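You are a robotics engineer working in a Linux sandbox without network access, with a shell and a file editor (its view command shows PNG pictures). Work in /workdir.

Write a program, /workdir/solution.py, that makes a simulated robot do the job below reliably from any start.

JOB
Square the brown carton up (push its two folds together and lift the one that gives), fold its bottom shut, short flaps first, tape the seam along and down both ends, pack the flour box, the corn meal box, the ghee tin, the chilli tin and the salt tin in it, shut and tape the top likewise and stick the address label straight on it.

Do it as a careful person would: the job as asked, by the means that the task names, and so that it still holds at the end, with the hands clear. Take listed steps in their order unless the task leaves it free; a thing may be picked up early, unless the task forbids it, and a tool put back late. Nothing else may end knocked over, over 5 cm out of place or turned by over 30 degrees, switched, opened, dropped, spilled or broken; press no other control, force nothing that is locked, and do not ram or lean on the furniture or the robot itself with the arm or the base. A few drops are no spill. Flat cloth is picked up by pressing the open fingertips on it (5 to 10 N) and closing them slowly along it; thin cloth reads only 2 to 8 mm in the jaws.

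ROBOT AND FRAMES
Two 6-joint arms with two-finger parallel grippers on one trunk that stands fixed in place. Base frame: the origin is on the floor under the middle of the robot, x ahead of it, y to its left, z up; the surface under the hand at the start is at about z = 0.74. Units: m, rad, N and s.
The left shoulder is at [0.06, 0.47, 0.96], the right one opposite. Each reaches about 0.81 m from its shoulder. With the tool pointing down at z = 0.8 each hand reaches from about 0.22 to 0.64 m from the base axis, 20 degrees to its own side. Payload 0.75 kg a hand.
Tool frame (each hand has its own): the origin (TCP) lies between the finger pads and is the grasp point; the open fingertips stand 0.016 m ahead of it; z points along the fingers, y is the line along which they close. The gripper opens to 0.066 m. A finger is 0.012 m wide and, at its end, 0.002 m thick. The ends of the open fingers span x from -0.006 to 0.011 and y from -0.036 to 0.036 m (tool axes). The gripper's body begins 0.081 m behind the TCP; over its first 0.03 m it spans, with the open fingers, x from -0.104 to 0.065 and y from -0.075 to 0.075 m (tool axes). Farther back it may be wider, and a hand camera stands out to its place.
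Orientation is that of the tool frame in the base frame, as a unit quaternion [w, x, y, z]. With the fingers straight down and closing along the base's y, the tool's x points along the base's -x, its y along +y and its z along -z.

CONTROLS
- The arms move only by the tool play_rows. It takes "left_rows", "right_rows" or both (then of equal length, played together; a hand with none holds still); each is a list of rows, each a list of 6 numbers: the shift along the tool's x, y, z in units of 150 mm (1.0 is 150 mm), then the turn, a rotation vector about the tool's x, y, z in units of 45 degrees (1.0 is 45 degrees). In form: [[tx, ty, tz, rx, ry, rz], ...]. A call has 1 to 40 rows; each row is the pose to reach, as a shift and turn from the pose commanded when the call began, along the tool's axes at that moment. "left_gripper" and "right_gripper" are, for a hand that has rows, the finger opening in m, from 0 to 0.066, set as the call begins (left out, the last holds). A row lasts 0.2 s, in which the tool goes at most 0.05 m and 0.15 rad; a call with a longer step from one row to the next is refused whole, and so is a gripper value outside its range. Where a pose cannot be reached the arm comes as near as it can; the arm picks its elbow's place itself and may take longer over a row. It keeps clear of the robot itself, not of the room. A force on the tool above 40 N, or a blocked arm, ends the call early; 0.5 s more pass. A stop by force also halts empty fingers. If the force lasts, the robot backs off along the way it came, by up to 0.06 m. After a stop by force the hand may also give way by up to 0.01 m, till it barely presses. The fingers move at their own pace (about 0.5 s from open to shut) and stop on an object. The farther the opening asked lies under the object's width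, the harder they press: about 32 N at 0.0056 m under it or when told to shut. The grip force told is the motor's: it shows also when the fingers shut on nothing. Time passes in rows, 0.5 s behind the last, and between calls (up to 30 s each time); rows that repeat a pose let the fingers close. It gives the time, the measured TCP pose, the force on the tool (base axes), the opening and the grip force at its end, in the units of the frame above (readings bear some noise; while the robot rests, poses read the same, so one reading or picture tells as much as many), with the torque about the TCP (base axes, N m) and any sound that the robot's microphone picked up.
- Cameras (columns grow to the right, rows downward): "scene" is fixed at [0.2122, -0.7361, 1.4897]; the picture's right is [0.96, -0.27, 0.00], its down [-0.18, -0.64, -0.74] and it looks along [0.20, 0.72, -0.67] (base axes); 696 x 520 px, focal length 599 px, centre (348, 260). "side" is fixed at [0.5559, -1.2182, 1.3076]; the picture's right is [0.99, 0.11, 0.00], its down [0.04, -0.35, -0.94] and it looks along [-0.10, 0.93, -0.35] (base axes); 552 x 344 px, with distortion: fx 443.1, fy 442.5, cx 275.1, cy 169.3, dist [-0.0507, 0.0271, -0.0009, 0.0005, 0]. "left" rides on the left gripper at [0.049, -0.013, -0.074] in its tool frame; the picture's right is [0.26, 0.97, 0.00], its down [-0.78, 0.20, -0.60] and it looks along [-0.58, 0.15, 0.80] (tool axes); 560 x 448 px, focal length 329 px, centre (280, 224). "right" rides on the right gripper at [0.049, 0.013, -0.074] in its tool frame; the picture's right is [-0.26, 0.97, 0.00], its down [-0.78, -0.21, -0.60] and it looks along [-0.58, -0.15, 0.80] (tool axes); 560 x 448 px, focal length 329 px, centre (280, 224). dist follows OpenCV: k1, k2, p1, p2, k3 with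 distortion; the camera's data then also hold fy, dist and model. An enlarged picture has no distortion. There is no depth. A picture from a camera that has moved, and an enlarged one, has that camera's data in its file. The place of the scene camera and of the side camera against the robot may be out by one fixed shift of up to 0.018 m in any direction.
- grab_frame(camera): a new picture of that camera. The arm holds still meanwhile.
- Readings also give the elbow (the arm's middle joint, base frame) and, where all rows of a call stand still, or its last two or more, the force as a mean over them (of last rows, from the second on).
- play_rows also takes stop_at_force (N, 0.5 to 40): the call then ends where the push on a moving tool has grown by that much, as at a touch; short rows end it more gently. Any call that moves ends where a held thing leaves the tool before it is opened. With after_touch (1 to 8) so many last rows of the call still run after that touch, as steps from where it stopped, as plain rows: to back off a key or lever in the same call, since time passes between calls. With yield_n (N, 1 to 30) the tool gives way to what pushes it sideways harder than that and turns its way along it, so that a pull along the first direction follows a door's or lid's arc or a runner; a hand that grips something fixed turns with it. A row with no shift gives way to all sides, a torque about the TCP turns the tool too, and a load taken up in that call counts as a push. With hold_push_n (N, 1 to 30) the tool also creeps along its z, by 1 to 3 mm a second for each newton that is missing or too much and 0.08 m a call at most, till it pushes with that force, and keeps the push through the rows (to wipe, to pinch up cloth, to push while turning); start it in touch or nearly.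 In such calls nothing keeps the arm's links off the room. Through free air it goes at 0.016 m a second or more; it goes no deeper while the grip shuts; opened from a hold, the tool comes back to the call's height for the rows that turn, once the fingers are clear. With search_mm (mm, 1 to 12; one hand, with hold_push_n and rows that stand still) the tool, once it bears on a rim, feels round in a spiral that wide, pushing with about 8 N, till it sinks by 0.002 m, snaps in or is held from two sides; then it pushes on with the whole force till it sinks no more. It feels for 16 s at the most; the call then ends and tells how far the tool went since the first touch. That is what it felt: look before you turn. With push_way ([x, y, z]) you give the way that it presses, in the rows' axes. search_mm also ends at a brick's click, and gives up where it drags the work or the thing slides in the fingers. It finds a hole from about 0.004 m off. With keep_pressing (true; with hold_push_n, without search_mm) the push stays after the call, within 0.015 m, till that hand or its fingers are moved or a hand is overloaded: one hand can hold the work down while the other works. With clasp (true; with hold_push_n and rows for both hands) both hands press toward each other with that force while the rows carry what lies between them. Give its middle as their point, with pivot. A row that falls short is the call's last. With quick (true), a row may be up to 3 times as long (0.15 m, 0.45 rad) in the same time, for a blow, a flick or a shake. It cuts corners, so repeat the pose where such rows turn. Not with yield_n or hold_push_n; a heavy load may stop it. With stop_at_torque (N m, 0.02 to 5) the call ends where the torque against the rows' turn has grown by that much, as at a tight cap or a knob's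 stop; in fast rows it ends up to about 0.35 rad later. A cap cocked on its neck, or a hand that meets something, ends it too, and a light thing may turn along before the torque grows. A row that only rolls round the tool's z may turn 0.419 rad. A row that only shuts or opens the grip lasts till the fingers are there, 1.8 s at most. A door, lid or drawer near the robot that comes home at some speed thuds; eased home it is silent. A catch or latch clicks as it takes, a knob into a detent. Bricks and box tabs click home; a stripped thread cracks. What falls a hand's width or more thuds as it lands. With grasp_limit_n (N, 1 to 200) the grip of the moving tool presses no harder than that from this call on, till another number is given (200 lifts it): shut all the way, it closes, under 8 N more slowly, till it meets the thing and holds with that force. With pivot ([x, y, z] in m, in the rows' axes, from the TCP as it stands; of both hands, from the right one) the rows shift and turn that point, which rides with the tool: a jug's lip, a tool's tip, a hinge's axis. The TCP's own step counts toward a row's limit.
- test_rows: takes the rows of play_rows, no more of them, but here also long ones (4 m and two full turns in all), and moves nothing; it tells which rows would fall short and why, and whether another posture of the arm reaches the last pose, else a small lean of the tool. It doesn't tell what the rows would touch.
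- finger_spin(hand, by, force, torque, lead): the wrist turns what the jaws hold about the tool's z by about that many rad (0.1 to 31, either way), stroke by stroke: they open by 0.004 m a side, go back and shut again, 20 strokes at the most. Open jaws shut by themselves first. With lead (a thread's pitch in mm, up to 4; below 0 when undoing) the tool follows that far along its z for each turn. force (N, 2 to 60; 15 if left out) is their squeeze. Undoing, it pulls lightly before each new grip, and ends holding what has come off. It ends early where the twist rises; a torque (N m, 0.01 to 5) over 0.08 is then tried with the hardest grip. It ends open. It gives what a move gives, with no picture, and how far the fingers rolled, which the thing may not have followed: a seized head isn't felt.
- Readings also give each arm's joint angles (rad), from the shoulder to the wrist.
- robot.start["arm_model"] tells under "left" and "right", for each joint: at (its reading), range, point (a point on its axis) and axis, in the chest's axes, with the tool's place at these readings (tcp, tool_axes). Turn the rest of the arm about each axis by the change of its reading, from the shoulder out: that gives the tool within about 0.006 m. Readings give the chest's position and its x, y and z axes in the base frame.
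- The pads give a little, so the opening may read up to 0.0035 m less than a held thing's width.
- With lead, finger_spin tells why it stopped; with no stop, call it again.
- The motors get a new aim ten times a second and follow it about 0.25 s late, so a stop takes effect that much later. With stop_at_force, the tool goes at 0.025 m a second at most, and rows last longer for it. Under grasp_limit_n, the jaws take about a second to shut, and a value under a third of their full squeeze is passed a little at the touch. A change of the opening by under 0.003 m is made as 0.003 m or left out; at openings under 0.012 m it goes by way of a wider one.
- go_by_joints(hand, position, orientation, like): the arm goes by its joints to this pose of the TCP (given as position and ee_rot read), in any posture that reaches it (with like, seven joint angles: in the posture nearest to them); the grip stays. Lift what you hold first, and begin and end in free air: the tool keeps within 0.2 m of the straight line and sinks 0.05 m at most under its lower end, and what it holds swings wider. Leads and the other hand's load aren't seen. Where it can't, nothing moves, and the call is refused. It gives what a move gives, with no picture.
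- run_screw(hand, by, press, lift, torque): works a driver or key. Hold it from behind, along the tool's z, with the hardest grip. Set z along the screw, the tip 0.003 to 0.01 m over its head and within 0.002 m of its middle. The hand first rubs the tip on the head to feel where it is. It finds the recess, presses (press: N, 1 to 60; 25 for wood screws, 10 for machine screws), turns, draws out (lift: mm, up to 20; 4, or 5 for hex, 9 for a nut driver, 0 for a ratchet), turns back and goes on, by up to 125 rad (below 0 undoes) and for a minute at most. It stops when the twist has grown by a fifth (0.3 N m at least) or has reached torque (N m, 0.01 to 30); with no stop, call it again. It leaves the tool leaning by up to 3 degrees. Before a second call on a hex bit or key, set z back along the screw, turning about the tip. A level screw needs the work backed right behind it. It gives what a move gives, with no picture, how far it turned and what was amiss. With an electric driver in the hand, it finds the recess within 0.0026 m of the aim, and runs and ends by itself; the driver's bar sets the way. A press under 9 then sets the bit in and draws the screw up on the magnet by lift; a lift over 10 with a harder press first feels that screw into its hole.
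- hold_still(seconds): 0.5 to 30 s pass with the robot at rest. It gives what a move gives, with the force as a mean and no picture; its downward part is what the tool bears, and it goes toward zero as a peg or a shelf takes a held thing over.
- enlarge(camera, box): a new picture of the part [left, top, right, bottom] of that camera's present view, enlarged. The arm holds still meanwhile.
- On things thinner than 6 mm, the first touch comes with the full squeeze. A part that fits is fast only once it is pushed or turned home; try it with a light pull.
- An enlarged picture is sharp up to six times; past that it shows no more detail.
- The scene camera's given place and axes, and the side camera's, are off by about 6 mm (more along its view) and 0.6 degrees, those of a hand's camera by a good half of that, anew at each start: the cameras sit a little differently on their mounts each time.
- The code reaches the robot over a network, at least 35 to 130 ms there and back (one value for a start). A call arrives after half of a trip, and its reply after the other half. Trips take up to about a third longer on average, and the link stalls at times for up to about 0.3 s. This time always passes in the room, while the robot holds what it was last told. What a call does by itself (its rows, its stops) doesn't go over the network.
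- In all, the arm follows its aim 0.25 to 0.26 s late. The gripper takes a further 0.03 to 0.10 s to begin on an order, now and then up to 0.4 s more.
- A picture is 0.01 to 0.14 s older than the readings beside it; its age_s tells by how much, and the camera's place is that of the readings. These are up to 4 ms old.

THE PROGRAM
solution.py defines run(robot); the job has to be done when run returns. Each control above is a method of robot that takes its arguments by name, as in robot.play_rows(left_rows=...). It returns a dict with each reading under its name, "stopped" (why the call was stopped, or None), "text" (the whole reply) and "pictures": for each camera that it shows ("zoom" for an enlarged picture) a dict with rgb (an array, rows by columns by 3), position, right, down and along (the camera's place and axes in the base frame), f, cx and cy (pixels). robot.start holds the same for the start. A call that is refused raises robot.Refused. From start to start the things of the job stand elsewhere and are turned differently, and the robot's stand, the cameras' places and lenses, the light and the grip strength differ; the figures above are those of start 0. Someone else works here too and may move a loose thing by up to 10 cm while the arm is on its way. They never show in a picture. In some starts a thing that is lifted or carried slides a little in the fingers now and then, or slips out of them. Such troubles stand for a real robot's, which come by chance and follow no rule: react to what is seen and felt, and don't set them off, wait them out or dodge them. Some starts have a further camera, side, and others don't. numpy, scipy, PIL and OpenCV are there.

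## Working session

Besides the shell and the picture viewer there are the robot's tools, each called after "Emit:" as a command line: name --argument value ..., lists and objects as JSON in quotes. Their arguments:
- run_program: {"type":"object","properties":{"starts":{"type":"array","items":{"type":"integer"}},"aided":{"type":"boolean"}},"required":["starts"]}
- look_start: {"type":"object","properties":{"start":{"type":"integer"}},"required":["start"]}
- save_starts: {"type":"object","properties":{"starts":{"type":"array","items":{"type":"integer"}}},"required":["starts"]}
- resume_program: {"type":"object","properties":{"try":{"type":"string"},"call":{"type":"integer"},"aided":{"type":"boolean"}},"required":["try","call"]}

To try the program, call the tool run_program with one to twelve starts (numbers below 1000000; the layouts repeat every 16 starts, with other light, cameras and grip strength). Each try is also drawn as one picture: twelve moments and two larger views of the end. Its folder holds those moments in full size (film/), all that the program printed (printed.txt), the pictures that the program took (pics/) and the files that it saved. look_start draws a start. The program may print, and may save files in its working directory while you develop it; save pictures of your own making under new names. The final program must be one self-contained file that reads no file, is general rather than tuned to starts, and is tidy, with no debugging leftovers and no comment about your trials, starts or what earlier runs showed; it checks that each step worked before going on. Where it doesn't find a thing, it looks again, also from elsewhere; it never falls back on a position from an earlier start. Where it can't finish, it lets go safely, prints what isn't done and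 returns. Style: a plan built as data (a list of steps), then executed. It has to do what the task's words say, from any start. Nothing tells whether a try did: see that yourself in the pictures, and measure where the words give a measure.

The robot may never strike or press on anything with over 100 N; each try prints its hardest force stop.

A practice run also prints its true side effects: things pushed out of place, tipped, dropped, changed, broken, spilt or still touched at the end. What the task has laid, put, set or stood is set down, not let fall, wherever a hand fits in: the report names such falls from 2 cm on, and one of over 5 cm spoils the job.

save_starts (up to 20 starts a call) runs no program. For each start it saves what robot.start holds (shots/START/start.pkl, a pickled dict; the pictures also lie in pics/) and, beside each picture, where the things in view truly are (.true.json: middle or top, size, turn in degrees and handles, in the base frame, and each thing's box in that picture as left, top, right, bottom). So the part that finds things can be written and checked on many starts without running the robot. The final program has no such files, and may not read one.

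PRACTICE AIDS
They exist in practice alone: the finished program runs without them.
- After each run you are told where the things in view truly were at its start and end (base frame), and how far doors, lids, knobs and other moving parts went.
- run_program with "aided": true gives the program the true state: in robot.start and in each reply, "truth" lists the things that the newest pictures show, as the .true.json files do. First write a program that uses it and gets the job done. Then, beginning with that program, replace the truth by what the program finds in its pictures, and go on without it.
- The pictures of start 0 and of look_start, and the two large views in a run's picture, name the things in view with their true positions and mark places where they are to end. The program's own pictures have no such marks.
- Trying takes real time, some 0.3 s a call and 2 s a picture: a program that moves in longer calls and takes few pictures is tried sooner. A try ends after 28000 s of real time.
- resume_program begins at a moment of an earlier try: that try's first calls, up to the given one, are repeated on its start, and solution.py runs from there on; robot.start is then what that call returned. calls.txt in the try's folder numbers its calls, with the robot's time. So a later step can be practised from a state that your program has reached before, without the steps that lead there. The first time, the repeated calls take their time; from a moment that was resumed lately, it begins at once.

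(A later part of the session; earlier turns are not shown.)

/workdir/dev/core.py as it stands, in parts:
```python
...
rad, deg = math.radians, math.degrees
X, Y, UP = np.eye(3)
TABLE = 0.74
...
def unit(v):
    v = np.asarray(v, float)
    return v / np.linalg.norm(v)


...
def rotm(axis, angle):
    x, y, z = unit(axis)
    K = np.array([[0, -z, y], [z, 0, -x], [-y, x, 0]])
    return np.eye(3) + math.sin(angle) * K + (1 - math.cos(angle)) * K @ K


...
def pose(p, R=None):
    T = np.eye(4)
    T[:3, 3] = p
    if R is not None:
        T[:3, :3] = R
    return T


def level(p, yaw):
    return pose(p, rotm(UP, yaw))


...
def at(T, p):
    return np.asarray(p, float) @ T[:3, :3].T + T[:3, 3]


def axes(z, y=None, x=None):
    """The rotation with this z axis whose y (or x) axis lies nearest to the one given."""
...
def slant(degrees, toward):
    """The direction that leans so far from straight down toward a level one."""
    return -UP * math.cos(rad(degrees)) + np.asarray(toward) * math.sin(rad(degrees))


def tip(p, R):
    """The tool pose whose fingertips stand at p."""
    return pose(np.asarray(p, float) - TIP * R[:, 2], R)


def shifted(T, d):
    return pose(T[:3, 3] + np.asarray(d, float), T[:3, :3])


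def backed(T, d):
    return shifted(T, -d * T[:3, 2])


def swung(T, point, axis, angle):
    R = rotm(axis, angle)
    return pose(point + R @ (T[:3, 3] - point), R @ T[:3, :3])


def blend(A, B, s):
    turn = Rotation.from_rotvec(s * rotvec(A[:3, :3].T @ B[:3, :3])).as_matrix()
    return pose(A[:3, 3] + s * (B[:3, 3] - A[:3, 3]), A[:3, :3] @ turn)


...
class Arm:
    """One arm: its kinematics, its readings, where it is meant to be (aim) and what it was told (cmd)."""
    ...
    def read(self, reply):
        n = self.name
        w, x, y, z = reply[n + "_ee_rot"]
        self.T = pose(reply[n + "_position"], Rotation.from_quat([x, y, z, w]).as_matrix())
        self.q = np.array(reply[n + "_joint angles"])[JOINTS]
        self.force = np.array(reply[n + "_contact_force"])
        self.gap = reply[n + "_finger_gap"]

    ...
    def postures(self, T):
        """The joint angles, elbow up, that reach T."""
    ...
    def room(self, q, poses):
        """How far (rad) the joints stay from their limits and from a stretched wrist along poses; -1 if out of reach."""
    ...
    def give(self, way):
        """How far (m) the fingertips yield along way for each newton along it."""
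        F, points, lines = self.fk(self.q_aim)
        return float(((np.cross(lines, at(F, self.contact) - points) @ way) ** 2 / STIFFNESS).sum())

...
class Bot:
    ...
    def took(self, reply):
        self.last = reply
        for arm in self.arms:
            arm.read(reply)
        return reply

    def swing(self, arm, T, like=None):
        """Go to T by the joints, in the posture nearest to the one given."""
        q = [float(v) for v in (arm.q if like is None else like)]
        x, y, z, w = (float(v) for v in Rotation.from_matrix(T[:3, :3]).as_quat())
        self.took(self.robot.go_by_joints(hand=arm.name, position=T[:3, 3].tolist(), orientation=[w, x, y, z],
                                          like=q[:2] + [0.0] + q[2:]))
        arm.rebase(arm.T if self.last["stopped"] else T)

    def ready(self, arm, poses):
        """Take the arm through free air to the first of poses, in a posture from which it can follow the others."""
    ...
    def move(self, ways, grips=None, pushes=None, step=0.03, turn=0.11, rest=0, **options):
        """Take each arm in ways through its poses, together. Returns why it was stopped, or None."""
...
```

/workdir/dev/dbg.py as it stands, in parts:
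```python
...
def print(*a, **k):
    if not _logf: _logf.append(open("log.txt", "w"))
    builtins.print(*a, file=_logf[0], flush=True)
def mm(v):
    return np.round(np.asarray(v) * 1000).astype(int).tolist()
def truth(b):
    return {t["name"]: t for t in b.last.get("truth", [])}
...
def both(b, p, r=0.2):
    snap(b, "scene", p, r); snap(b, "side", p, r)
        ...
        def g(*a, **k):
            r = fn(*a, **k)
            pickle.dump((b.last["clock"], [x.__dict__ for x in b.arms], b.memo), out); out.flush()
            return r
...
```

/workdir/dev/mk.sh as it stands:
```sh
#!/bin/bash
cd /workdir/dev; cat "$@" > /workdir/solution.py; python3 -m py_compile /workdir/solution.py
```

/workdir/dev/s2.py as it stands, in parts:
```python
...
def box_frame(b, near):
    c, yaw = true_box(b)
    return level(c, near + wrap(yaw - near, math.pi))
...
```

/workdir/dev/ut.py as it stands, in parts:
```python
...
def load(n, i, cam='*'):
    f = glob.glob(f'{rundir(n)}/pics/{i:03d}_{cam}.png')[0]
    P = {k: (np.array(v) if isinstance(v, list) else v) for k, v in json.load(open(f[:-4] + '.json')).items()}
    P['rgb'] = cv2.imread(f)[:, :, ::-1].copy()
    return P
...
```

View /tmp/m.png

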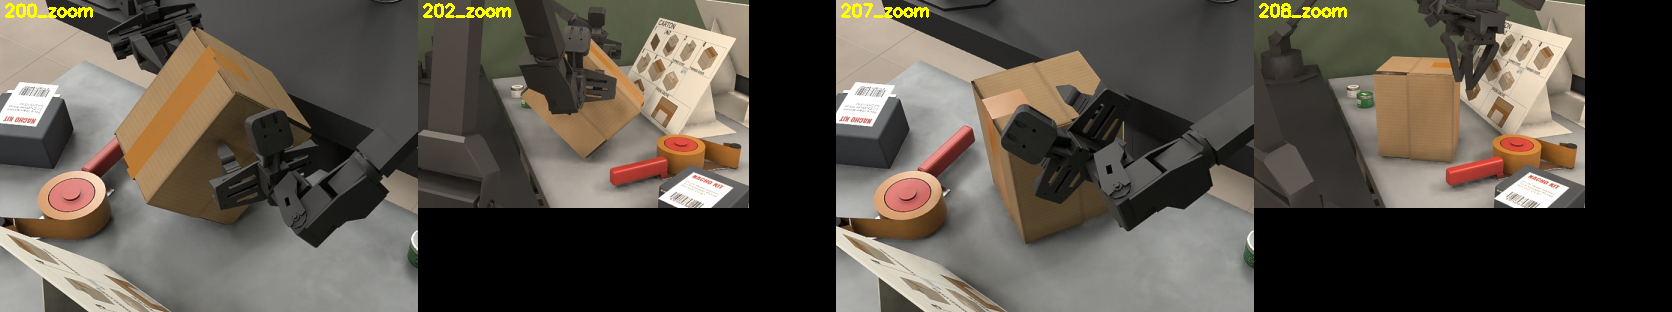

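```bash
cd /workdir/dev; cat off.py | head -30; cat > r1.py <<'EOF'
exec(open('core.py').read())
import pickle
S = pickle.load(open('/workdir/shots/8/start.pkl','rb'))
L, R = Arm('left', S), Arm('right', S)
mid = np.array([0, 0, 0.1])
def wrist(arm, T): return np.linalg.norm(at(T, [0,0,-0.2]) - [0.06, 0.47*arm.side, 0.96])
for az in (150, 180):
  B = level([0.37, 0.01, TABLE], rad(az))
  E = B @ swung(pose(-mid + 0.1086 * UP), 0.1086 * UP, Y, -rad(90))
  goal = level([0.385, 0.0, TABLE], rad(150)) @ pose([0, 0, 0.1788], rotm(Y, math.pi))
  def between(s):
    M = blend(E @ pose(mid), goal @ pose(mid), s) @ pose(-mid)
    low = min(at(M, [x, 0, z])[2] for x in (-0.109, 0.109) for z in (0, 0.179))
    return shifted(M, (TABLE + 0.015 - low) * UP)
  for arm in (L, R):
    for name, p, n, u in (("short", [0.105,0,0.03], X, Y), ("long-", [0,-0.075,0.03], Y, X), ("long+", [0,0.075,0.03], Y, X)):
      for lean in (-50,-30,30,50):
        for f in (1,-1):
          Hh = tip(p, axes(UP*math.cos(rad(lean)) + u*math.sin(rad(lean)), y=f*n))
          path = [backed(E@Hh,0.06), E@Hh] + [between(s)@Hh for s in np.linspace(0,1,7)] + [goal@Hh]
          if path[1][2,2] > 0.1: continue
          r = max([arm.room(q, path) for q in arm.postures(path[0])] or [-2])
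          if r > 0.1: print(az, arm.name, name, lean, f, round(r,2), "wrist", round(max(wrist(arm,T) for T in path),3), np.round(at(path[0],[0,0,-0.2]),2), "x", np.round(path[1][:3,0],1))
EOF
python3 r1.py
```

```text
import pickle
exec(open('/workdir/dev/core.py').read())
np.set_printoptions(precision=2, suppress=True, linewidth=200)
st=pickle.load(open('/workdir/shots/8/start.pkl','rb'))
L,R=Arm('left',st),Arm('right',st)
def allik(a,T):
    out=[]
    for q3 in (-2.5,-1.2,0,1.2,2.5):
        for q4 in (-1,1):
            for q5 in (-2,0,2):
                q0=a.q.copy(); q0[2:]=1.3,q3,q4,q5
                q,e=a.ik(T,q0,80)
                if e<1e-3 and not any(np.abs(q-o).max()<0.05 for o in out): out.append(q)
    return out
150 right short -50 -1 0.19 wrist 0.444 [ 0.05 -0.05  0.95] x [ 0.3 -0.9  0. ]
150 right short -30 -1 0.38 wrist 0.516 [0.03 0.04 0.95] x [ 0. -1.  0.]
150 right long+ -50 1 0.43 wrist 0.551 [0.12 0.07 1.06] x [ 0.7 -0.4  0.6]
150 right long+ -50 -1 0.43 wrist 0.551 [0.12 0.07 1.06] x [-0.7  0.4 -0.6]
150 right long+ -30 1 0.24 wrist 0.57 [0.06 0.1  0.99] x [ 0.4 -0.2  0.9]
150 right long+ -30 -1 0.24 wrist 0.57 [0.06 0.1  0.99] x [-0.4  0.2 -0.9]
180 right short -30 -1 0.59 wrist 0.503 [ 0.06 -0.13  0.95] x [ 0.5 -0.9  0. ]
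180 right long+ -50 1 0.43 wrist 0.544 [ 0.12 -0.06  1.06] x [ 0.8 -0.   0.6]
180 right long+ -50 -1 0.43 wrist 0.544 [ 0.12 -0.06  1.06] x [-0.8  0.  -0.6]
180 right long+ -30 1 0.56 wrist 0.534 [ 0.06 -0.06  0.99] x [ 0.5 -0.   0.9]
180 right long+ -30 -1 0.56 wrist 0.534 [ 0.06 -0.06  0.99] x [-0.5  0.  -0.9]
```

```bash
cd /workdir/dev; tail -3 ../runs/052_start8/calls.txt; cat > e22.py <<'EOF'
RESUME = 52
def frames(b, tag):
    T = truth(b); c = T.get("brown carton"); i = T.get("brown carton inside")
    print(tag, c and (mm(c["centre"]), c["yaw"], c["tilt"]), i and (mm(i["top"]), i["yaw"]), "L", mm(b.L.lag), "R", mm(b.R.lag), "gap", b.L.gap, b.R.gap)
def state(b, tag=""):
    T = truth(b); out = []
    for n, t in T.items():
        if n == "brown carton": out.append(f"C{mm(t['centre'])} y{t['yaw']:.0f} t{t['tilt']}")
        elif "top flap" in n: out.append(n.split()[2][0].upper() + f"t={t['now']:.0f}")
    print("   ", tag, " ".join(sorted(out)))
def splay(b, B, rim, upto):
    def flap(arm, a, r, t, off=0.004):
        s = -arm.side; a = rad(a)
        d = math.cos(a) * UP + s * math.sin(a) * Y; n = math.sin(a) * UP - s * math.cos(a) * Y
        return B @ tip(rim * UP + s * 0.075 * Y + r * d + off * n, axes(slant(t, -s * Y), x=s * Y))
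    t = 38
    off = lambda a: 0.004 + max(0, 0.017 * math.tan(rad(t - a)))
    for arm in b.arms: b.ready(arm, [shifted(flap(arm, 0, 0.06, t, 0.03), 0.06 * UP)] + [flap(arm, a, 0.06, t) for a in (0, 45, 90)])
    b.move({arm: flap(arm, 0, 0.06, t, 0.028) for arm in b.arms}, grips={b.L: 0.05, b.R: 0.05})
    f = {arm: 0.0 for arm in b.arms}
    for a, more in ((0, 1), (8, 3), (16, 1), (25, 0), (35, 0), (48, 0), (62, 0), (76, 0), (90, 0), (105, 0)):
        if a > upto: break
        n = {arm: B[:3, :3] @ (-arm.side * math.cos(rad(max(a, t))) * Y - math.sin(rad(max(a, t))) * UP) for arm in b.arms}
        b.move({arm: flap(arm, a, 0.06, t, off(a)) for arm in b.arms}, pushes={arm: (f[arm] + more) * n[arm] for arm in b.arms}, step=0.012)
        for arm in b.arms: f[arm] = np.clip(f[arm] + more + 0.8 * (arm.lag @ n[arm]) / arm.give(n[arm]), 0, 14)
        print(f"{a} f={f[b.L]:.1f} {f[b.R]:.1f}", mm(b.L.lag), mm(b.R.lag)); state(b)
    both(b, at(B, rim * UP), 0.2)
    b.move({arm: [flap(arm, 60, 0.06, t), flap(arm, 30, 0.06, t, 0.02), shifted(flap(arm, 20, 0.06, t, 0.02), 0.08 * UP)] for arm in b.arms}, step=0.02); state(b, "off")
def main(b):
    L, R = b.L, b.R
    b.took(b.robot.hold_still(seconds=0.5))
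    b.swing(L, L.park, L.q_park)
    mid = np.array([0, 0, 0.1])
    E = level([0.37, 0.01, TABLE], rad(150)) @ swung(pose(-mid + 0.1086 * UP), 0.1086 * UP, Y, -rad(90))
    E = shifted(E, np.array([0.326, 0.025, 0.955]) - at(E, [0.105, 0, 0.04]))
    Hh = tip([0.105, 0, 0.03], axes(UP * math.cos(rad(35)) - Y * math.sin(rad(35)), y=-X))
    goal = level([0.385, 0.01, TABLE], rad(150)) @ pose([0, 0, 0.1788], rotm(Y, math.pi))
    def between(s):
        M = blend(E @ pose(mid), goal @ pose(mid), s) @ pose(-mid)
        low = min(at(M, [x, 0, z])[2] for x in (-0.109, 0.109) for z in (0, 0.179))
        return shifted(M, (TABLE + 0.02 - low) * UP)
    path = [between(s) @ Hh for s in np.linspace(0, 1, 7)] + [goal @ Hh]
    b.ready(R, [backed(E @ Hh, 0.07), E @ Hh] + path)
    b.move({R: E @ Hh}, grips={R: 0.05}, step=0.015)
    b.move({}, grips={R: 0}, rest=3); frames(b, "pinch")
    b.move({R: path[:4]}, step=0.015, turn=0.08); frames(b, "half"); both(b, at(goal, 0.06 * UP), 0.25)
    b.move({R: path[4:7]}, step=0.012, turn=0.08); frames(b, "over"); state(b)
    b.move({R: path[7]}, step=0.008, turn=0.08); frames(b, "down")
    b.move({}, grips={R: 0.03}, rest=2)
    b.move({R: backed(R.aim, 0.07)}); frames(b, "set"); state(b)
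    for n, t in truth(b).items():
        if "carton" in n: print(t)
    B = box_frame(b, rad(150)); print(B[:3, 3])
    b.memo["B"] = B
    splay(b, B, 0.1025, 90)
    both(b, at(B, 0.1 * UP), 0.2)
EOF
./mk.sh core.py dbg.py s1.py s2.py e22.py
```

```text
165 348.5 s go_by_joints
166 348.6 s enlarge
167 348.7 s enlarge
```

Emit:
resume_program --try "052_start8" --call 165 --aided true

```text
start 8: the program ran to its end; ended at 391 s after 31 calls; force stops 0; side effects: none; picture: runs/053_start8/film.png
truly, at the start (base frame, m): brown carton middle [0.438, 0.176, 0.742], turned -90.0 degrees; flour box middle [0.456, 0.448, 0.761], turned -35.0 degrees; brown carton inside top [0.394, 0.176, 0.818], turned -90.0 degrees; corn meal box middle [0.575, 0.519, 0.761], turned 24.0 degrees; ghee tin middle [0.298, 0.356, 0.761], turned -72.0 degrees; chilli tin middle [0.446, 0.635, 0.758], turned -171.0 degrees; salt tin middle [0.28, 0.47, 0.758], turned 159.0 degrees; address label middle [0.438, -0.37, 0.815], turned -64.0 degrees; brown carton back bottom flap middle [0.35, 0.026, 0.751], turned to 0.0 degrees (shut 90.0, open 0.0); brown carton right bottom flap middle [0.354, -0.004, 0.744], turned to -0.0 degrees (shut 90.0, open 0.0); brown carton front bottom flap middle [0.349, 0.176, 0.742], turned to 0.0 degrees (shut 90.0, open 0.0); brown carton back wall middle [0.439, 0.026, 0.751], turned to 178.0 degrees (shut 90.0, open 0.0); brown carton left bottom flap middle [0.353, 0.206, 0.748], turned to 0.0 degrees (shut 90.0, open 0.0); brown carton right wall middle [0.439, -0.004, 0.744], turned to 2.0 degrees (shut 90.0, open 0.0); brown carton left wall middle [0.438, 0.206, 0.748], turned to 2.0 degrees (shut 90.0, open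 0.0); brown carton back top flap middle [0.527, 0.026, 0.751], turned to 0.0 degrees (shut 90.0, open 0.0)
truly, at the end (base frame, m): brown carton middle [0.353, -0.031, 0.792], turned 145.0 degrees; flour box middle [0.456, 0.448, 0.761], turned -35.0 degrees; brown carton inside top [0.397, 0.032, 0.748], turned 145.0 degrees; corn meal box middle [0.575, 0.519, 0.761], turned 24.0 degrees; ghee tin middle [0.298, 0.356, 0.761], turned -72.0 degrees; chilli tin middle [0.446, 0.635, 0.758], turned -171.0 degrees; salt tin middle [0.28, 0.47, 0.758], turned 159.0 degrees; address label middle [0.438, -0.37, 0.815], turned -64.0 degrees; brown carton back top flap middle [0.453, 0.123, 0.867], turned to -51.5 degrees (shut 90.0, open 0.0); brown carton front top flap middle [0.337, -0.054, 0.869], turned to -46.9 degrees (shut 90.0, open 0.0); brown carton left top flap middle [0.483, -0.027, 0.877], turned to -1.5 degrees (shut 90.0, open 0.0); brown carton right top flap middle [0.307, 0.094, 0.877], turned to 1.2 degrees (shut 90.0, open 0.0); brown carton back wall middle [0.436, 0.098, 0.792], turned to 92.2 degrees (shut 90.0, open 0.0); brown carton left wall middle [0.483, -0.027, 0.792], turned to 87.8 degrees (shut 90.0, open 0.0); brown carton right wall middle [0.307, 0.094, 0.792], turned to 87.8 degrees (shut 90.0, open 0.0); brown carton back bottom flap middle [0.414, 0.067, 0.742], turned to 90.3 degrees (shut 90.0, open 0.0)
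truly, parts that move: brown carton back bottom flap turns from 90 (shut) to 0 (open) degrees: 0 at the start, 0 to 90.4 on the way, 90.3 at the end; brown carton right bottom flap turns from 90 (shut) to 0 (open) degrees: -0 at the start, -0 to 91.1 on the way, 90.1 at the end; brown carton front bottom flap turns from 90 (shut) to 0 (open) degrees: 0 at the start, 0 to 90.4 on the way, 90.3 at the end; brown carton back wall turns from 90 (shut) to 0 (open) degrees: 178 at the start, 92.2 to 178 on the way, 92.2 at the end; brown carton left bottom flap turns from 90 (shut) to 0 (open) degrees: 0 at the start, 0 to 0 on the way, 0 at the end; brown carton right wall turns from 90 (shut) to 0 (open) degrees: 2 at the start, 2 to 87.8 on the way, 87.8 at the end; brown carton left wall turns from 90 (shut) to 0 (open) degrees: 2 at the start, 2 to 87.8 on the way, 87.8 at the end; brown carton back top flap turns from 90 (shut) to 0 (open) degrees: 0 at the start, -101.3 to 1.3 on the way, -51.5 at the end
```

```bash
cd /workdir; dev/lg 230; python3 dev/mont.py l -c 3 -s 0.7 $(cd runs/$(ls runs | tail -1); ls pics/*zoom.png | tail -6)
```

```text
resumed at 348.5 348.3
pinch ([367, -68, 848], 55.0, 88) None L [0, -1, 6] R [-1, -1, -1] gap 0.0422 0.0028
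half ([361, -53, 870], 144.0, 90) None L [0, -1, 6] R [-1, 1, 4] gap 0.0422 0.0025
over ([354, -38, 810], 145.0, 94) ([398, 21, 759], 145.0) L [0, -1, 6] R [0, 3, 3] gap 0.0422 0.0025
     Bt=1 C[354, -38, 810] y145 t94 Ft=-0 Lt=-4
down ([355, -32, 801], 145.0, 93) ([397, 29, 752], 145.0) L [0, -1, 6] R [-1, 0, -4] gap 0.0422 0.0025
set ([354, -33, 792], 145.0, 90) ([398, 30, 748], 145.0) L [0, -1, 6] R [0, 1, 1] gap 0.0422 0.0304
     Bt=1 C[354, -33, 792] y145 t90 Ft=-0 Lt=-2 Rt=1
{'name': 'brown carton', 'centre': [0.354, -0.033, 0.792], 'size': [0.21, 0.101, 0.004], 'yaw': 145.0, 'tilt': 90, 'foot_top_z': [0.742, 0.843]}
{'name': 'brown carton inside', 'top': [0.398, 0.03, 0.748], 'size': [0.198, 0.138], 'yaw': 145.0}
{'name': 'brown carton left top flap', 'centre': [0.484, -0.03, 0.877], 'handles': [[0.485, -0.03, 0.907]], 'moves': 'turns', 'axis': [-0.54, -0.84, 0.0], 'pivot': [0.483, -0.029, 0.839], 'now': -1.5, 'shut_open': [90.0, 0.0]}
{'name': 'brown carton front top flap', 'centre': [0.354, -0.033, 0.881], 'handles': [[0.354, -0.033, 0.911]], 'moves': 'turns', 'axis': [-0.82, 0.57, 0.0], 'pivot': [0.354, -0.033, 0.843], 'now': -0.2, 'shut_open': [90.0, 0.0]}
{'name': 'brown carton left wall', 'centre': [0.483, -0.029, 0.792], 'moves': 'turns', 'axis': [0.0, 0.0, -1.0], 'pivot': [0.522, 0.035, 0.792], 'now': 87.8, 'shut_open': [90.0, 0.0]}
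{'name': 'brown carton back top flap', 'centre': [0.437, 0.095, 0.881], 'handles': [[0.436, 0.095, 0.911]], 'moves': 'turns', 'axis': [0.82, -0.57, 0.0], 'pivot': [0.437, 0.096, 0.843], 'now': 1.3, 'shut_open': [90.0, 0.0]}
{'name': 'brown carton right top flap', 'centre': [0.309, 0.092, 0.877], 'handles': [[0.309, 0.092, 0.907]], 'moves': 'turns', 'axis': [0.54, 0.84, 0.0], 'pivot': [0.308, 0.092, 0.839], 'now': 1.2, 'shut_open': [90.0, 0.0]}
{'name': 'brown carton front bottom flap', 'centre': [0.376, -0.002, 0.742], 'handles': [[0.421, 0.003, 0.742]], 'moves': 'turns', 'axis': [0.82, -0.57, 0.0], 'pivot': [0.354, -0.033, 0.742], 'now': 90.3, 'shut_open': [90.0, 0.0]}
{'name': 'brown carton back wall', 'centre': [0.437, 0.096, 0.792], 'moves': 'turns', 'axis': [0.0, 0.0, -1.0], 'pivot': [0.35, 0.155, 0.792], 'now': 92.2, 'shut_open': [90.0, 0.0]}
[0.398 0.03  0.74 ]
0 f=1.9 2.3 [3, 3, -3] [-1, -3, -1]
     Bt=-8 C[355, -31, 792] y145 t90 Ft=-10 Lt=-2 Rt=1
8 f=4.6 4.4 [2, 0, 3] [1, 0, 3]
     Bt=-20 C[355, -31, 792] y145 t90 Ft=-20 Lt=-2 Rt=1
16 f=4.4 4.1 [0, -4, 7] [1, 0, 4]
     Bt=-31 C[355, -31, 792] y146 t90 Ft=-28 Lt=-2 Rt=1
25 f=4.3 3.2 [4, 1, 5] [0, 0, 3]
     Bt=-34 C[355, -31, 792] y146 t90 Ft=-35 Lt=-2 Rt=1
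35 f=4.4 2.7 [4, 2, 4] [1, -1, 2]
     Bt=-44 C[354, -31, 792] y145 t90 Ft=-43 Lt=-2 Rt=1
48 f=3.7 4.4 [-2, -3, 2] [0, -2, -4]
     Bt=-62 C[354, -31, 792] y145 t90 Ft=-50 Lt=-2 Rt=1
62 f=2.7 5.1 [-4, -3, 2] [-1, -1, -2]
     Bt=-76 C[354, -31, 792] y145 t90 Ft=-66 Lt=-2 Rt=1
76 f=2.6 3.8 [-1, -1, 0] [1, 1, 3]
     Bt=-87 C[354, -31, 792] y145 t90 Ft=-83 Lt=-2 Rt=1
90 f=2.2 4.0 [1, 2, 1] [0, -1, 0]
     Bt=-101 C[353, -31, 792] y145 t90 Ft=-93 Lt=-2 Rt=1
    off Bt=-52 C[353, -31, 792] y145 t90 Ft=-47 Lt=-2 Rt=1
/workdir/runs/053_start8 6 (728, 1461, 3)
```

View /tmp/m.png

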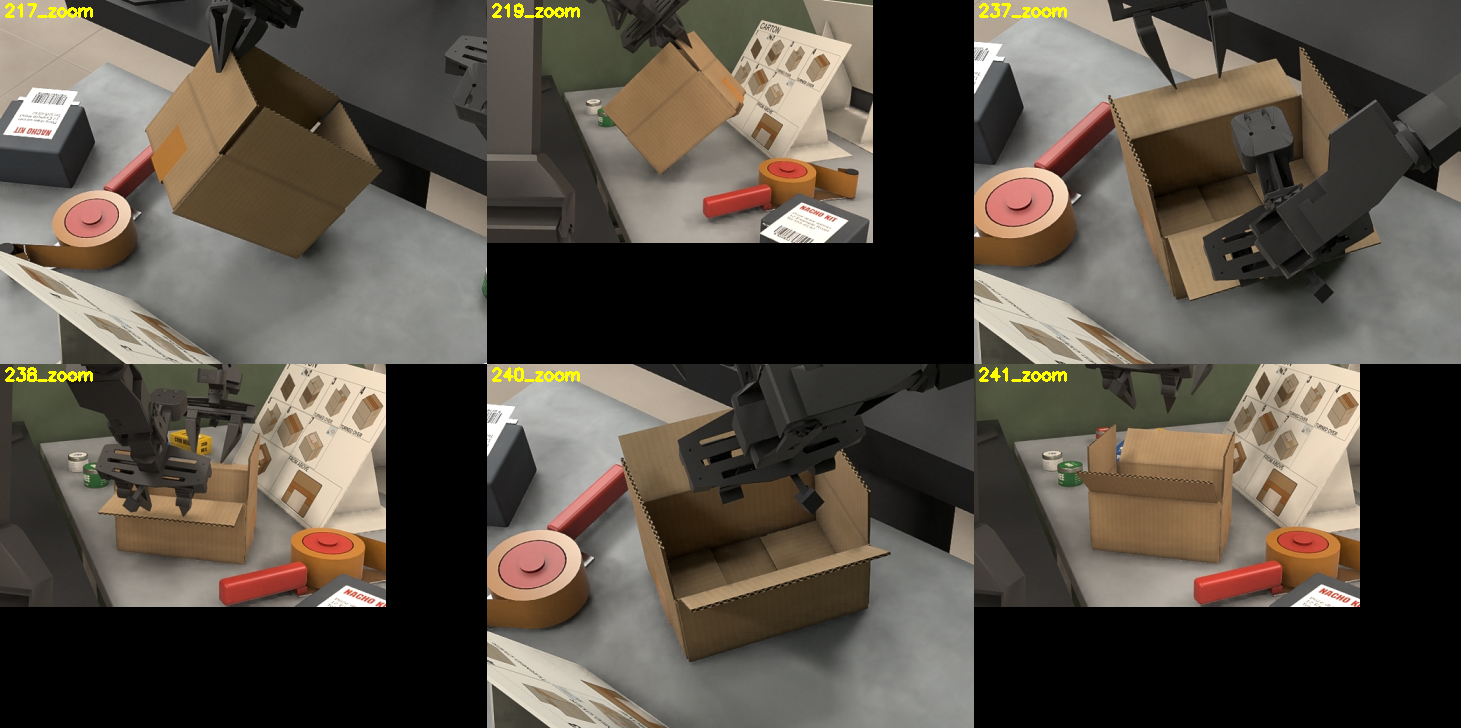

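```bash
cd /workdir/dev; cat e13.py; tail -4 ../runs/053_start8/calls.txt; cat ../runs/038_start8/log.txt | cut -c1-170 | head -50
```

```text
def box(b):
    T = truth(b); l = np.array(T["brown carton left wall"]["centre"]); r = np.array(T["brown carton right wall"]["centre"])
    c = (l + r) / 2; u = l - r; u[2] = 0
    return c, unit(u)
def main(b):
    sync(b); L, R = b.L, b.R
    b.took(b.robot.hold_still(seconds=0.5))
    c, u = box(b); print(c, u)
    hz = 0.866 + 0.0465
    def flap(arm, a, r, t, off=0.004):
        s = arm.side; a = rad(a)
        d = math.cos(a) * UP - s * math.sin(a) * u; n = math.sin(a) * UP + s * math.cos(a) * u
        H = np.array([c[0], c[1], hz]) + s * 0.105 * u
        return tip(H + r * d + off * n, axes(slant(t, -s * u), y=u))
    for top, hold in ((150, 10), (150, 30), (165, 30)):
        b.move({arm: [flap(arm, a, np.interp(a, [90, 130], [0.045, 0.04]), np.interp(a, [90, 130], [15, 8])) for a in (70, 90, 110, 130, top)] for arm in b.arms}, pushes={arm: 2 * arm.side * u - 2 * UP for arm in b.arms}, step=0.01); brief(b); state(b, f"at {top}")
        b.took(b.robot.hold_still(seconds=hold)); state(b, f"held {hold}")
        b.move({arm: [flap(arm, 120, 0.04, 10), flap(arm, 90, 0.04, 15), flap(arm, 90, 0.04, 15, 0.04)] for arm in b.arms}, step=0.015); state(b, "off")
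    b.move({arm: flap(arm, 90, 0.04, 15, 0.12) for arm in b.arms})
    both(b, c + 0.08 * UP, 0.2)
193 387.8 s enlarge
194 390.8 s play_rows
195 390.9 s enlarge
196 391.0 s enlarge
[0.4215 0.0435 0.866 ] [0.1166 0.9932 0.    ]
 L tip=[431,123,880] lag=[0,1,0] F=[10,-13,4] g=0.0 R tip=[413,-38,882] lag=[-1,0,-2] F=[15,20,2] g=0.0 
    at 150 Bb=-2 C[344, 52, 866] y-97 t90 L=90 Lb=153 Lt=0 R=90 Rb=141 Rt=-1
    held 10 Bb=-2 C[344, 52, 866] y-97 t90 L=90 Lb=152 Lt=0 R=90 Rb=142 Rt=-1
    off Bb=-2 C[344, 54, 866] y-97 t90 Fb=-2 L=89 Lb=92 Lt=0 R=89 Rb=86
 L tip=[432,125,880] lag=[-1,-1,0] F=[13,-14,2] g=0.0 R tip=[413,-38,881] lag=[-1,0,-1] F=[15,20,2] g=0.0 
    at 150 Bb=-2 C[344, 54, 866] y-97 t90 L=89 Lb=153 Lt=0 R=89 Rb=145 Rt=-1
    held 30 Bb=-1 C[343, 55, 866] y-96 t90 L=89 Lb=153 Lt=0 R=89 Rb=144 Rt=-1
    off Bb=-1 C[344, 56, 866] y-97 t90 Fb=-2 L=89 Lb=93 Lt=0 R=89 Rb=88
 L tip=[428,125,880] lag=[4,9,-5] F=[11,-16,3] g=0.0 R tip=[408,-40,880] lag=[3,-7,-6] F=[16,22,3] g=0.0 
    at 165 Bb=-1 C[341, 55, 866] y-97 t90 L=88 Lb=152 Lt=0 R=89 Rb=148 Rt=-1
    held 30 Bb=-1 C[338, 55, 866] y-97 t90 L=88 Lb=152 Lt=0 R=88 Rb=148 Rt=-1
    off Bb=-1 C[342, 57, 866] y-97 t90 Fb=-1 L=88 Lb=93 Lt=0 R=88 Rb=89
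```

```bash
cd /workdir/dev; python3 - <<'EOF'
s = open('e22.py').read()
open('s3.py', 'w').write(s[s.index('def frames'):s.index('def main')])
EOF
cat >> s3.py <<'EOF'
def follow(b, stages, pose_of, normal_of, most=14):
    f = {arm: 0.0 for arm in b.arms}
    for a, more in stages:
        n = {arm: normal_of(arm, a) for arm in b.arms}
        b.move({arm: pose_of(arm, a) for arm in b.arms}, pushes={arm: (f[arm] + more) * n[arm] for arm in b.arms}, step=0.012)
        for arm in b.arms: f[arm] = np.clip(f[arm] + more + 0.8 * (arm.lag @ n[arm]) / arm.give(n[arm]), 0, most)
        print(f"{a} f={f[b.L]:.1f} {f[b.R]:.1f}", mm(b.L.lag), mm(b.R.lag), end=""); state(b)
def short_top(b, B, rim, upto):
    def flap(arm, a, off=0.005):
        s = arm.side; r = np.interp(a, [0, 90], [0.062, 0.045]); t = rad(a)
        d = math.cos(t) * UP - s * math.sin(t) * X; n = math.sin(t) * UP + s * math.cos(t) * X
        z = slant(np.interp(a, [0, 120], [30, 15]), -X) if s > 0 else unit(slant(20, -Y) + 0.1 * X)
        return B @ tip(rim * UP + s * 0.105 * X + r * d + off * n - 0.01 * Y, axes(z, x=Y if s < 0 else -Y))
    normal = lambda arm, a: B[:3, :3] @ (-arm.side * math.cos(rad(a)) * X - math.sin(rad(a)) * UP)
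    for arm in b.arms: b.ready(arm, [shifted(flap(arm, 0, 0.03), 0.06 * UP)] + [flap(arm, a) for a in (0, 45, 90, 125)])
    b.move({arm: flap(arm, 0, 0.025) for arm in b.arms}, grips={b.L: 0, b.R: 0})
    follow(b, [(a, m) for a, m in ((0, 1), (8, 3), (16, 1), (25, 0), (35, 0), (48, 0), (62, 0), (76, 0), (90, 0), (102, 0), (114, 0), (125, 0)) if a <= upto], flap, normal)
    both(b, at(B, rim * UP), 0.2)
    b.move({arm: [flap(arm, 80), flap(arm, 50, 0.015), shifted(flap(arm, 40, 0.02), 0.08 * UP)] for arm in b.arms}, step=0.02); state(b, "off")
def long_top(b, B, rim):
    lean = lambda a: np.interp(a, [-50, -10, 20], [8, 25, 50])
    def flap(arm, a, off=0.005):
        s = -arm.side; t = rad(a); r = np.interp(a, [-50, 0, 30, 90], [0.077, 0.064, 0.064, 0.05])
        d = math.cos(t) * UP - s * math.sin(t) * Y; n = math.sin(t) * UP + s * math.cos(t) * Y
        p = rim * UP + s * 0.075 * Y + r * d + off * (n if a > 0 else s * Y) + np.interp(a, [-50, 0], [0.018, 0]) * slant(lean(a), -s * Y)
        return B @ tip(p, axes(slant(lean(a), -s * Y), x=s * Y))
    normal = lambda arm, a: B[:3, :3] @ (arm.side * math.cos(rad(max(a, -lean(a)))) * Y - math.sin(rad(max(a, -lean(a)))) * UP)
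    for arm in b.arms: b.ready(arm, [shifted(flap(arm, -50, 0.03), 0.09 * UP)] + [flap(arm, a) for a in (-50, 0, 45, 90)])
    b.move({arm: flap(arm, -50, 0.03) for arm in b.arms}, grips={b.L: 0.05, b.R: 0.05})
    follow(b, ((-50, 1), (-42, 3), (-32, 1), (-20, 0), (-8, 0), (4, 0), (16, 0), (28, 0), (40, 0), (52, 0), (64, 0), (77, 0), (90, 0), (90, 0)), flap, normal)
    both(b, at(B, rim * UP), 0.18)
    b.move({arm: [flap(arm, 60), flap(arm, 30, 0.02), shifted(flap(arm, 20, 0.035), 0.05 * UP)] for arm in b.arms}, step=0.02); state(b, "off")
EOF
cat > e23.py <<'EOF'
RESUME = 53
def main(b):
    b.took(b.robot.hold_still(seconds=0.5))
    B = shifted(box_frame(b, rad(150)), [-0.002, 0.001, 0])
    short_top(b, B, 0.099, 102)
    B = shifted(box_frame(b, rad(150)), [-0.002, 0.001, 0])
    long_top(b, B, 0.1025)
    both(b, at(B, 0.1 * UP), 0.2)
EOF
./mk.sh core.py dbg.py s1.py s2.py s3.py e23.py
```

```text
(no output)
```

Emit:
resume_program --try "053_start8" --call 194 --aided true

```text
start 8: the program ran to its end; ended at 392 s after 1 calls; force stops 0; side effects: none; picture: runs/054_start8/film.png
truly, at the start (base frame, m): brown carton middle [0.438, 0.176, 0.742], turned -90.0 degrees; flour box middle [0.456, 0.448, 0.761], turned -35.0 degrees; brown carton inside top [0.394, 0.176, 0.818], turned -90.0 degrees; corn meal box middle [0.575, 0.519, 0.761], turned 24.0 degrees; ghee tin middle [0.298, 0.356, 0.761], turned -72.0 degrees; chilli tin middle [0.446, 0.635, 0.758], turned -171.0 degrees; salt tin middle [0.28, 0.47, 0.758], turned 159.0 degrees; address label middle [0.438, -0.37, 0.815], turned -64.0 degrees; brown carton back bottom flap middle [0.35, 0.026, 0.751], turned to 0.0 degrees (shut 90.0, open 0.0); brown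 carton right bottom flap middle [0.354, -0.004, 0.744], turned to -0.0 degrees (shut 90.0, open 0.0); brown carton front bottom flap middle [0.349, 0.176, 0.742], turned to 0.0 degrees (shut 90.0, open 0.0); brown carton back wall middle [0.439, 0.026, 0.751], turned to 178.0 degrees (shut 90.0, open 0.0); brown carton left bottom flap middle [0.353, 0.206, 0.748], turned to 0.0 degrees (shut 90.0, open 0.0); brown carton right wall middle [0.439, -0.004, 0.744], turned to 2.0 degrees (shut 90.0, open 0.0); brown carton left wall middle [0.438, 0.206, 0.748], turned to 2.0 degrees (shut 90.0, open 0.0); brown carton back top flap middle [0.527, 0.026, 0.751], turned to 0.0 degrees (shut 90.0, open 0.0)
truly, at the end (base frame, m): brown carton middle [0.355, -0.032, 0.792], turned 146.0 degrees; flour box middle [0.456, 0.448, 0.761], turned -35.0 degrees; corn meal box middle [0.575, 0.519, 0.761], turned 24.0 degrees; ghee tin middle [0.298, 0.356, 0.761], turned -72.0 degrees; chilli tin middle [0.446, 0.635, 0.758], turned -171.0 degrees; salt tin middle [0.28, 0.47, 0.758], turned 159.0 degrees; address label middle [0.438, -0.37, 0.815], turned -64.0 degrees; brown carton back top flap middle [0.453, 0.123, 0.867], turned to -51.1 degrees (shut 90.0, open 0.0); brown carton front top flap middle [0.339, -0.055, 0.869], turned to -46.9 degrees (shut 90.0, open 0.0); brown carton left top flap middle [0.485, -0.028, 0.877], turned to -1.5 degrees (shut 90.0, open 0.0); brown carton right top flap middle [0.308, 0.093, 0.877], turned to 1.2 degrees (shut 90.0, open 0.0); brown carton back wall middle [0.437, 0.098, 0.792], turned to 92.2 degrees (shut 90.0, open 0.0); brown carton left wall middle [0.484, -0.027, 0.792], turned to 87.8 degrees (shut 90.0, open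 0.0); brown carton right wall middle [0.307, 0.093, 0.792], turned to 87.8 degrees (shut 90.0, open 0.0); brown carton back bottom flap middle [0.415, 0.067, 0.742], turned to 90.3 degrees (shut 90.0, open 0.0); brown carton front bottom flap middle [0.376, 0.0, 0.742], turned to 90.3 degrees (shut 90.0, open 0.0)
truly, parts that move: brown carton back bottom flap turns from 90 (shut) to 0 (open) degrees: 0 at the start, 0 to 90.3 on the way, 90.3 at the end; brown carton right bottom flap turns from 90 (shut) to 0 (open) degrees: -0 at the start, -0 to -0 on the way, -0 at the end; brown carton front bottom flap turns from 90 (shut) to 0 (open) degrees: 0 at the start, 0 to 90.3 on the way, 90.3 at the end; brown carton back wall turns from 90 (shut) to 0 (open) degrees: 178 at the start, 92.2 to 178 on the way, 92.2 at the end; brown carton left bottom flap turns from 90 (shut) to 0 (open) degrees: 0 at the start, 0 to 91.3 on the way, 90 at the end; brown carton right wall turns from 90 (shut) to 0 (open) degrees: 2 at the start, 2 to 87.8 on the way, 87.8 at the end; brown carton left wall turns from 90 (shut) to 0 (open) degrees: 2 at the start, 2 to 87.8 on the way, 87.8 at the end; brown carton back top flap turns from 90 (shut) to 0 (open) degrees: 0 at the start, -100.7 to 1.3 on the way, -51.1 at the end
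EXC .001, 0])
                ~~~~~~~~~^^^^^^^^^^^^^
  File "solution.py", line 486, in box_frame
    c, yaw = true_box(b)
             ~~~~~~~~^^^
  File "solution.py", line 483, in true_box
    t = truth(b)["brown carton inside"]
        ~~~~~~~~^^^^^^^^^^^^^^^^^^^^^^^
KeyError: 'brown carton inside'
```

```bash
cd /workdir; dev/lg 230; python3 dev/mont.py l -c 3 -s 0.7 $(cd runs/$(ls runs | tail -1); ls pics/*zoom.png | tail -6)
```

```text
resumed at 390.8 390.9
Traceback (most recent call last):
  File "solution.py", line 393, in run
    main(b)
    ~~~~^^^
  File "solution.py", line 619, in main
    B = shifted(box_frame(b, rad(150)), [-0.002, 0.001, 0])
                ~~~~~~~~~^^^^^^^^^^^^^
  File "solution.py", line 486, in box_frame
    c, yaw = true_box(b)
             ~~~~~~~~^^^
  File "solution.py", line 483, in true_box
    t = truth(b)["brown carton inside"]
        ~~~~~~~~^^^^^^^^^^^^^^^^^^^^^^^
KeyError: 'brown carton inside'
ls: cannot access 'pics/*zoom.png': No such file or directory
Traceback (most recent call last):
  File "/workdir/dev/mont.py", line 27, in <module>
    H, W = max(i.shape[0] for i in ims), max(i.shape[1] for i in ims)
           ~~~^^^^^^^^^^^^^^^^^^^^^^^^^
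ValueError: max() iterable argument is empty
```

View /tmp/m.png

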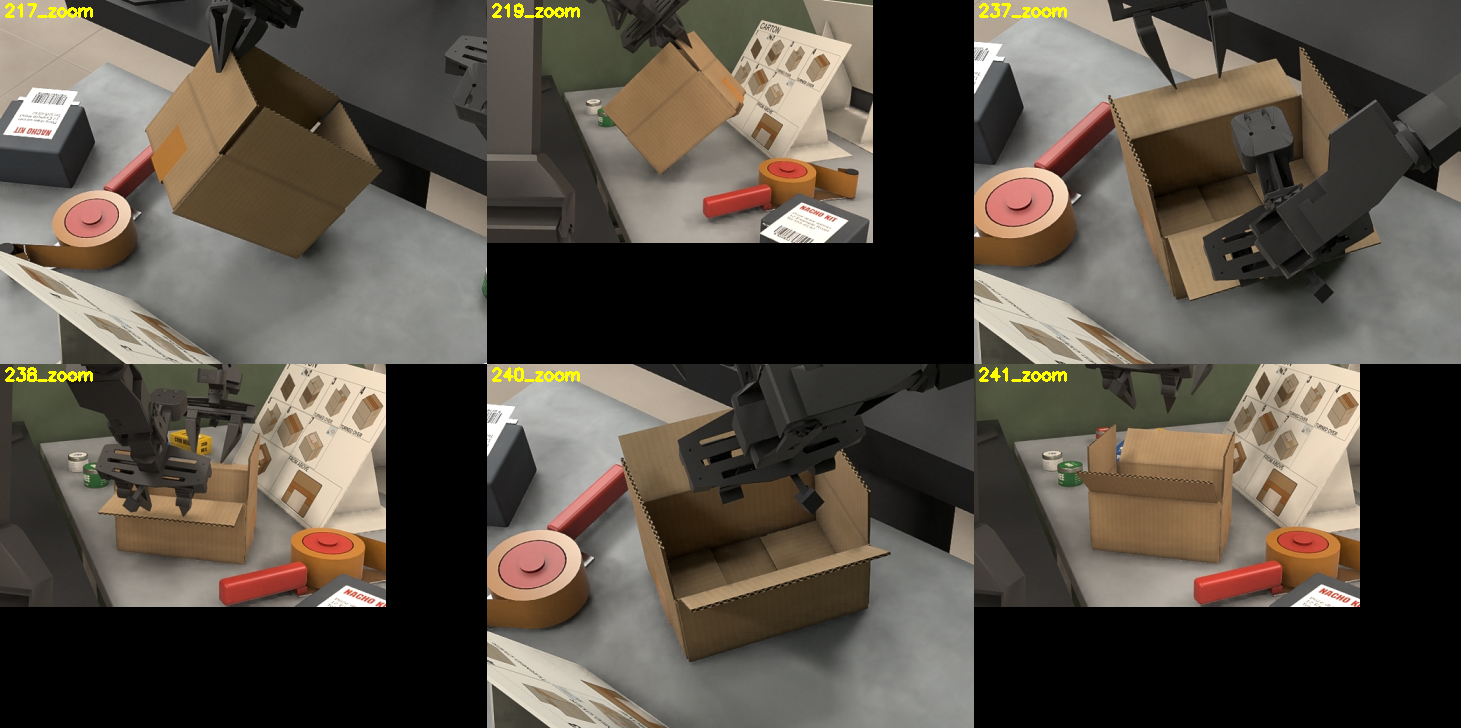

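```bash
cd /workdir/dev; cat >> s3.py <<'EOF'
def true_box(b):
    T = truth(b); g = lambda n: T.get("brown carton" + n)
    if g(""): yaw = rad(g("")["yaw"])
    else:
        a = next(g(n)["axis"] for n in (" back top flap", " front top flap", " back bottom flap", " front bottom flap") if g(n)); yaw = math.atan2(a[1], a[0])
    for p, q in ((" left wall", " right wall"), ("", " back wall")):
        if g(p) and g(q):
            c = (np.array(g(p)["centre"]) + g(q)["centre"]) / 2; c[2] = TABLE
            return c, yaw
    for p, q in ((" left top flap", " right top flap"), (" front top flap", " back top flap"), (" left bottom flap", " right bottom flap"), (" front bottom flap", " back bottom flap")):
        if g(p) and g(q):
            c = (np.array(g(p)["pivot"]) + g(q)["pivot"]) / 2; c[2] = TABLE
            return c, yaw
    t = g(" inside"); return np.array([t["top"][0], t["top"][1], TABLE]), yaw
EOF
sed -i 's/shifted(box_frame(b, rad(150)), \[-0.002, 0.001, 0\])/box_frame(b, rad(150))/' e23.py
./mk.sh core.py dbg.py s1.py s2.py s3.py e23.py
```

```text
(no output)
```

Emit:
resume_program --try "053_start8" --call 194 --aided true

```text
start 8: the program ran to its end; ended at 410 s after 20 calls; force stops 0; side effects: none; picture: runs/055_start8/film.png
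truly, at the start (base frame, m): brown carton middle [0.438, 0.176, 0.742], turned -90.0 degrees; flour box middle [0.456, 0.448, 0.761], turned -35.0 degrees; brown carton inside top [0.394, 0.176, 0.818], turned -90.0 degrees; corn meal box middle [0.575, 0.519, 0.761], turned 24.0 degrees; ghee tin middle [0.298, 0.356, 0.761], turned -72.0 degrees; chilli tin middle [0.446, 0.635, 0.758], turned -171.0 degrees; salt tin middle [0.28, 0.47, 0.758], turned 159.0 degrees; address label middle [0.438, -0.37, 0.815], turned -64.0 degrees; brown carton back bottom flap middle [0.35, 0.026, 0.751], turned to 0.0 degrees (shut 90.0, open 0.0); brown carton right bottom flap middle [0.354, -0.004, 0.744], turned to -0.0 degrees (shut 90.0, open 0.0); brown carton front bottom flap middle [0.349, 0.176, 0.742], turned to 0.0 degrees (shut 90.0, open 0.0); brown carton back wall middle [0.439, 0.026, 0.751], turned to 178.0 degrees (shut 90.0, open 0.0); brown carton left bottom flap middle [0.353, 0.206, 0.748], turned to 0.0 degrees (shut 90.0, open 0.0); brown carton right wall middle [0.439, -0.004, 0.744], turned to 2.0 degrees (shut 90.0, open 0.0); brown carton left wall middle [0.438, 0.206, 0.748], turned to 2.0 degrees (shut 90.0, open 0.0); brown carton back top flap middle [0.527, 0.026, 0.751], turned to 0.0 degrees (shut 90.0, open 0.0)
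truly, at the end (base frame, m): brown carton middle [0.353, -0.031, 0.792], turned 146.0 degrees; flour box middle [0.456, 0.448, 0.761], turned -35.0 degrees; corn meal box middle [0.575, 0.519, 0.761], turned 24.0 degrees; ghee tin middle [0.298, 0.356, 0.761], turned -72.0 degrees; chilli tin middle [0.446, 0.635, 0.758], turned -171.0 degrees; salt tin middle [0.28, 0.47, 0.758], turned 159.0 degrees; address label middle [0.438, -0.37, 0.815], turned -64.0 degrees; brown carton left top flap middle [0.457, -0.01, 0.863], turned to 51.2 degrees (shut 90.0, open 0.0); brown carton back top flap middle [0.452, 0.124, 0.867], turned to -51.1 degrees (shut 90.0, open 0.0); brown carton front top flap middle [0.337, -0.054, 0.869], turned to -46.9 degrees (shut 90.0, open 0.0); brown carton left wall middle [0.482, -0.026, 0.792], turned to 87.8 degrees (shut 90.0, open 0.0); brown carton back wall middle [0.435, 0.099, 0.792], turned to 92.2 degrees (shut 90.0, open 0.0); brown carton right top flap middle [0.332, 0.078, 0.862], turned to 52.5 degrees (shut 90.0, open 0.0); brown carton left bottom flap middle [0.45, -0.006, 0.746], turned to 90.0 degrees (shut 90.0, open 0.0); carton leaflet middle [0.704, 0.149, 0.873], turned -93.0 degrees; brown carton front bottom flap middle [0.375, 0.001, 0.742], turned to 90.3 degrees (shut 90.0, open 0.0)
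truly, parts that move: brown carton back bottom flap turns from 90 (shut) to 0 (open) degrees: 0 at the start, 0 to 90.3 on the way, 90.3 at the end; brown carton right bottom flap turns from 90 (shut) to 0 (open) degrees: -0 at the start, -0 to 90 on the way, 90 at the end; brown carton front bottom flap turns from 90 (shut) to 0 (open) degrees: 0 at the start, 0 to 90.3 on the way, 90.3 at the end; brown carton back wall turns from 90 (shut) to 0 (open) degrees: 178 at the start, 92.2 to 178 on the way, 92.2 at the end; brown carton left bottom flap turns from 90 (shut) to 0 (open) degrees: 0 at the start, 0 to 90 on the way, 90 at the end; brown carton right wall turns from 90 (shut) to 0 (open) degrees: 2 at the start, 2 to 87.8 on the way, 87.8 at the end; brown carton left wall turns from 90 (shut) to 0 (open) degrees: 2 at the start, 2 to 87.8 on the way, 87.8 at the end; brown carton back top flap turns from 90 (shut) to 0 (open) degrees: 0 at the start, -51.1 to 0 on the way, -51.1 at the end
EXC 50, 0, 45, 90)])
                       ~~~~~~~^^^^^^^^^^^^^^^^^^^^^^^^^^^^^^^^^^^^^^^^^^^^^^^^^^^^^^^^^^^^^^^^^^^^^^^^^^^^^^^^^^^^^^^^^^^^
  File "solution.py", line 260, in ready
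    raise Trouble(f"the {arm.name} arm cannot reach its work")
<run_path>.Trouble: the right arm cannot reach its work
```

```bash
cd /workdir; dev/lg 230; rm /tmp/m.png; python3 dev/mont.py l -c 3 -s 0.7 $(cd runs/$(ls runs | tail -1); ls pics/*zoom.png | tail -6)
```

```text
resumed at 390.8 390.9
0 f=1.5 0.8 [0, -1, -1] [2, -1, 1]
     Bt=-51 C[353, -30, 792] y146 t90 Ft=-47 Lt=5 Rt=5
8 f=3.1 3.1 [-3, 0, -1] [6, -2, 2]
     Bt=-51 C[353, -31, 792] y146 t90 Ft=-47 Lt=15 Rt=14
16 f=3.2 3.8 [-1, 0, -1] [3, 0, 1]
     Bt=-51 C[353, -31, 792] y146 t90 Ft=-47 Lt=18 Rt=21
25 f=3.5 4.1 [-1, 0, -1] [0, 3, -2]
     Bt=-51 C[353, -31, 792] y146 t90 Ft=-47 Lt=23 Rt=29
35 f=3.3 4.3 [-2, 0, -2] [1, 2, -3]
     Bt=-51 C[353, -31, 792] y146 t90 Ft=-47 Lt=34 Rt=39
48 f=4.6 4.5 [-2, 0, -3] [3, 0, -3]
     Bt=-51 C[353, -31, 792] y146 t90 Ft=-47 Lt=48 Rt=50
62 f=5.3 3.5 [-2, -1, -1] [6, -2, 1]
     Bt=-51 C[353, -31, 792] y146 t90 Ft=-47 Lt=65 Rt=63
76 f=5.3 2.5 [-2, -1, 0] [7, -3, 1]
     Bt=-51 C[353, -31, 792] y146 t90 Ft=-47 Lt=78 Rt=77
90 f=4.7 2.5 [-1, -1, 1] [7, -3, 0]
     Bt=-51 C[353, -31, 792] y146 t90 Ft=-47 Lt=89 Rt=91
102 f=3.7 2.9 [0, -1, 2] [6, -3, 0]
     Bt=-51 C[353, -31, 792] y146 t90 Lt=100 Rt=103
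    off Bt=-51 C[353, -31, 792] y146 t90 Ft=-47 Lt=51 Rt=52
Traceback (most recent call last):
  File "solution.py", line 393, in run
    main(b)
    ~~~~^^^
  File "solution.py", line 636, in main
    long_top(b, B, 0.1025)
    ~~~~~~~~^^^^^^^^^^^^^^
  File "solution.py", line 611, in long_top
    for arm in b.arms: b.ready(arm, [shifted(flap(arm, -50, 0.03), 0.09 * UP)] + [flap(arm, a) for a in (-50, 0, 45, 90)])
                       ~~~~~~~^^^^^^^^^^^^^^^^^^^^^^^^^^^^^^^^^^^^^^^^^^^^^^^^^^^^^^^^^^^^^^^^^^^^^^^^^^^^^^^^^^^^^^^^^^^^
  File "solution.py", line 260, in ready
    raise Trouble(f"the {arm.name} arm cannot reach its work")
<run_path>.Trouble: the right arm cannot reach its work

/workdir/runs/055_start8 2 (364, 974, 3)
```

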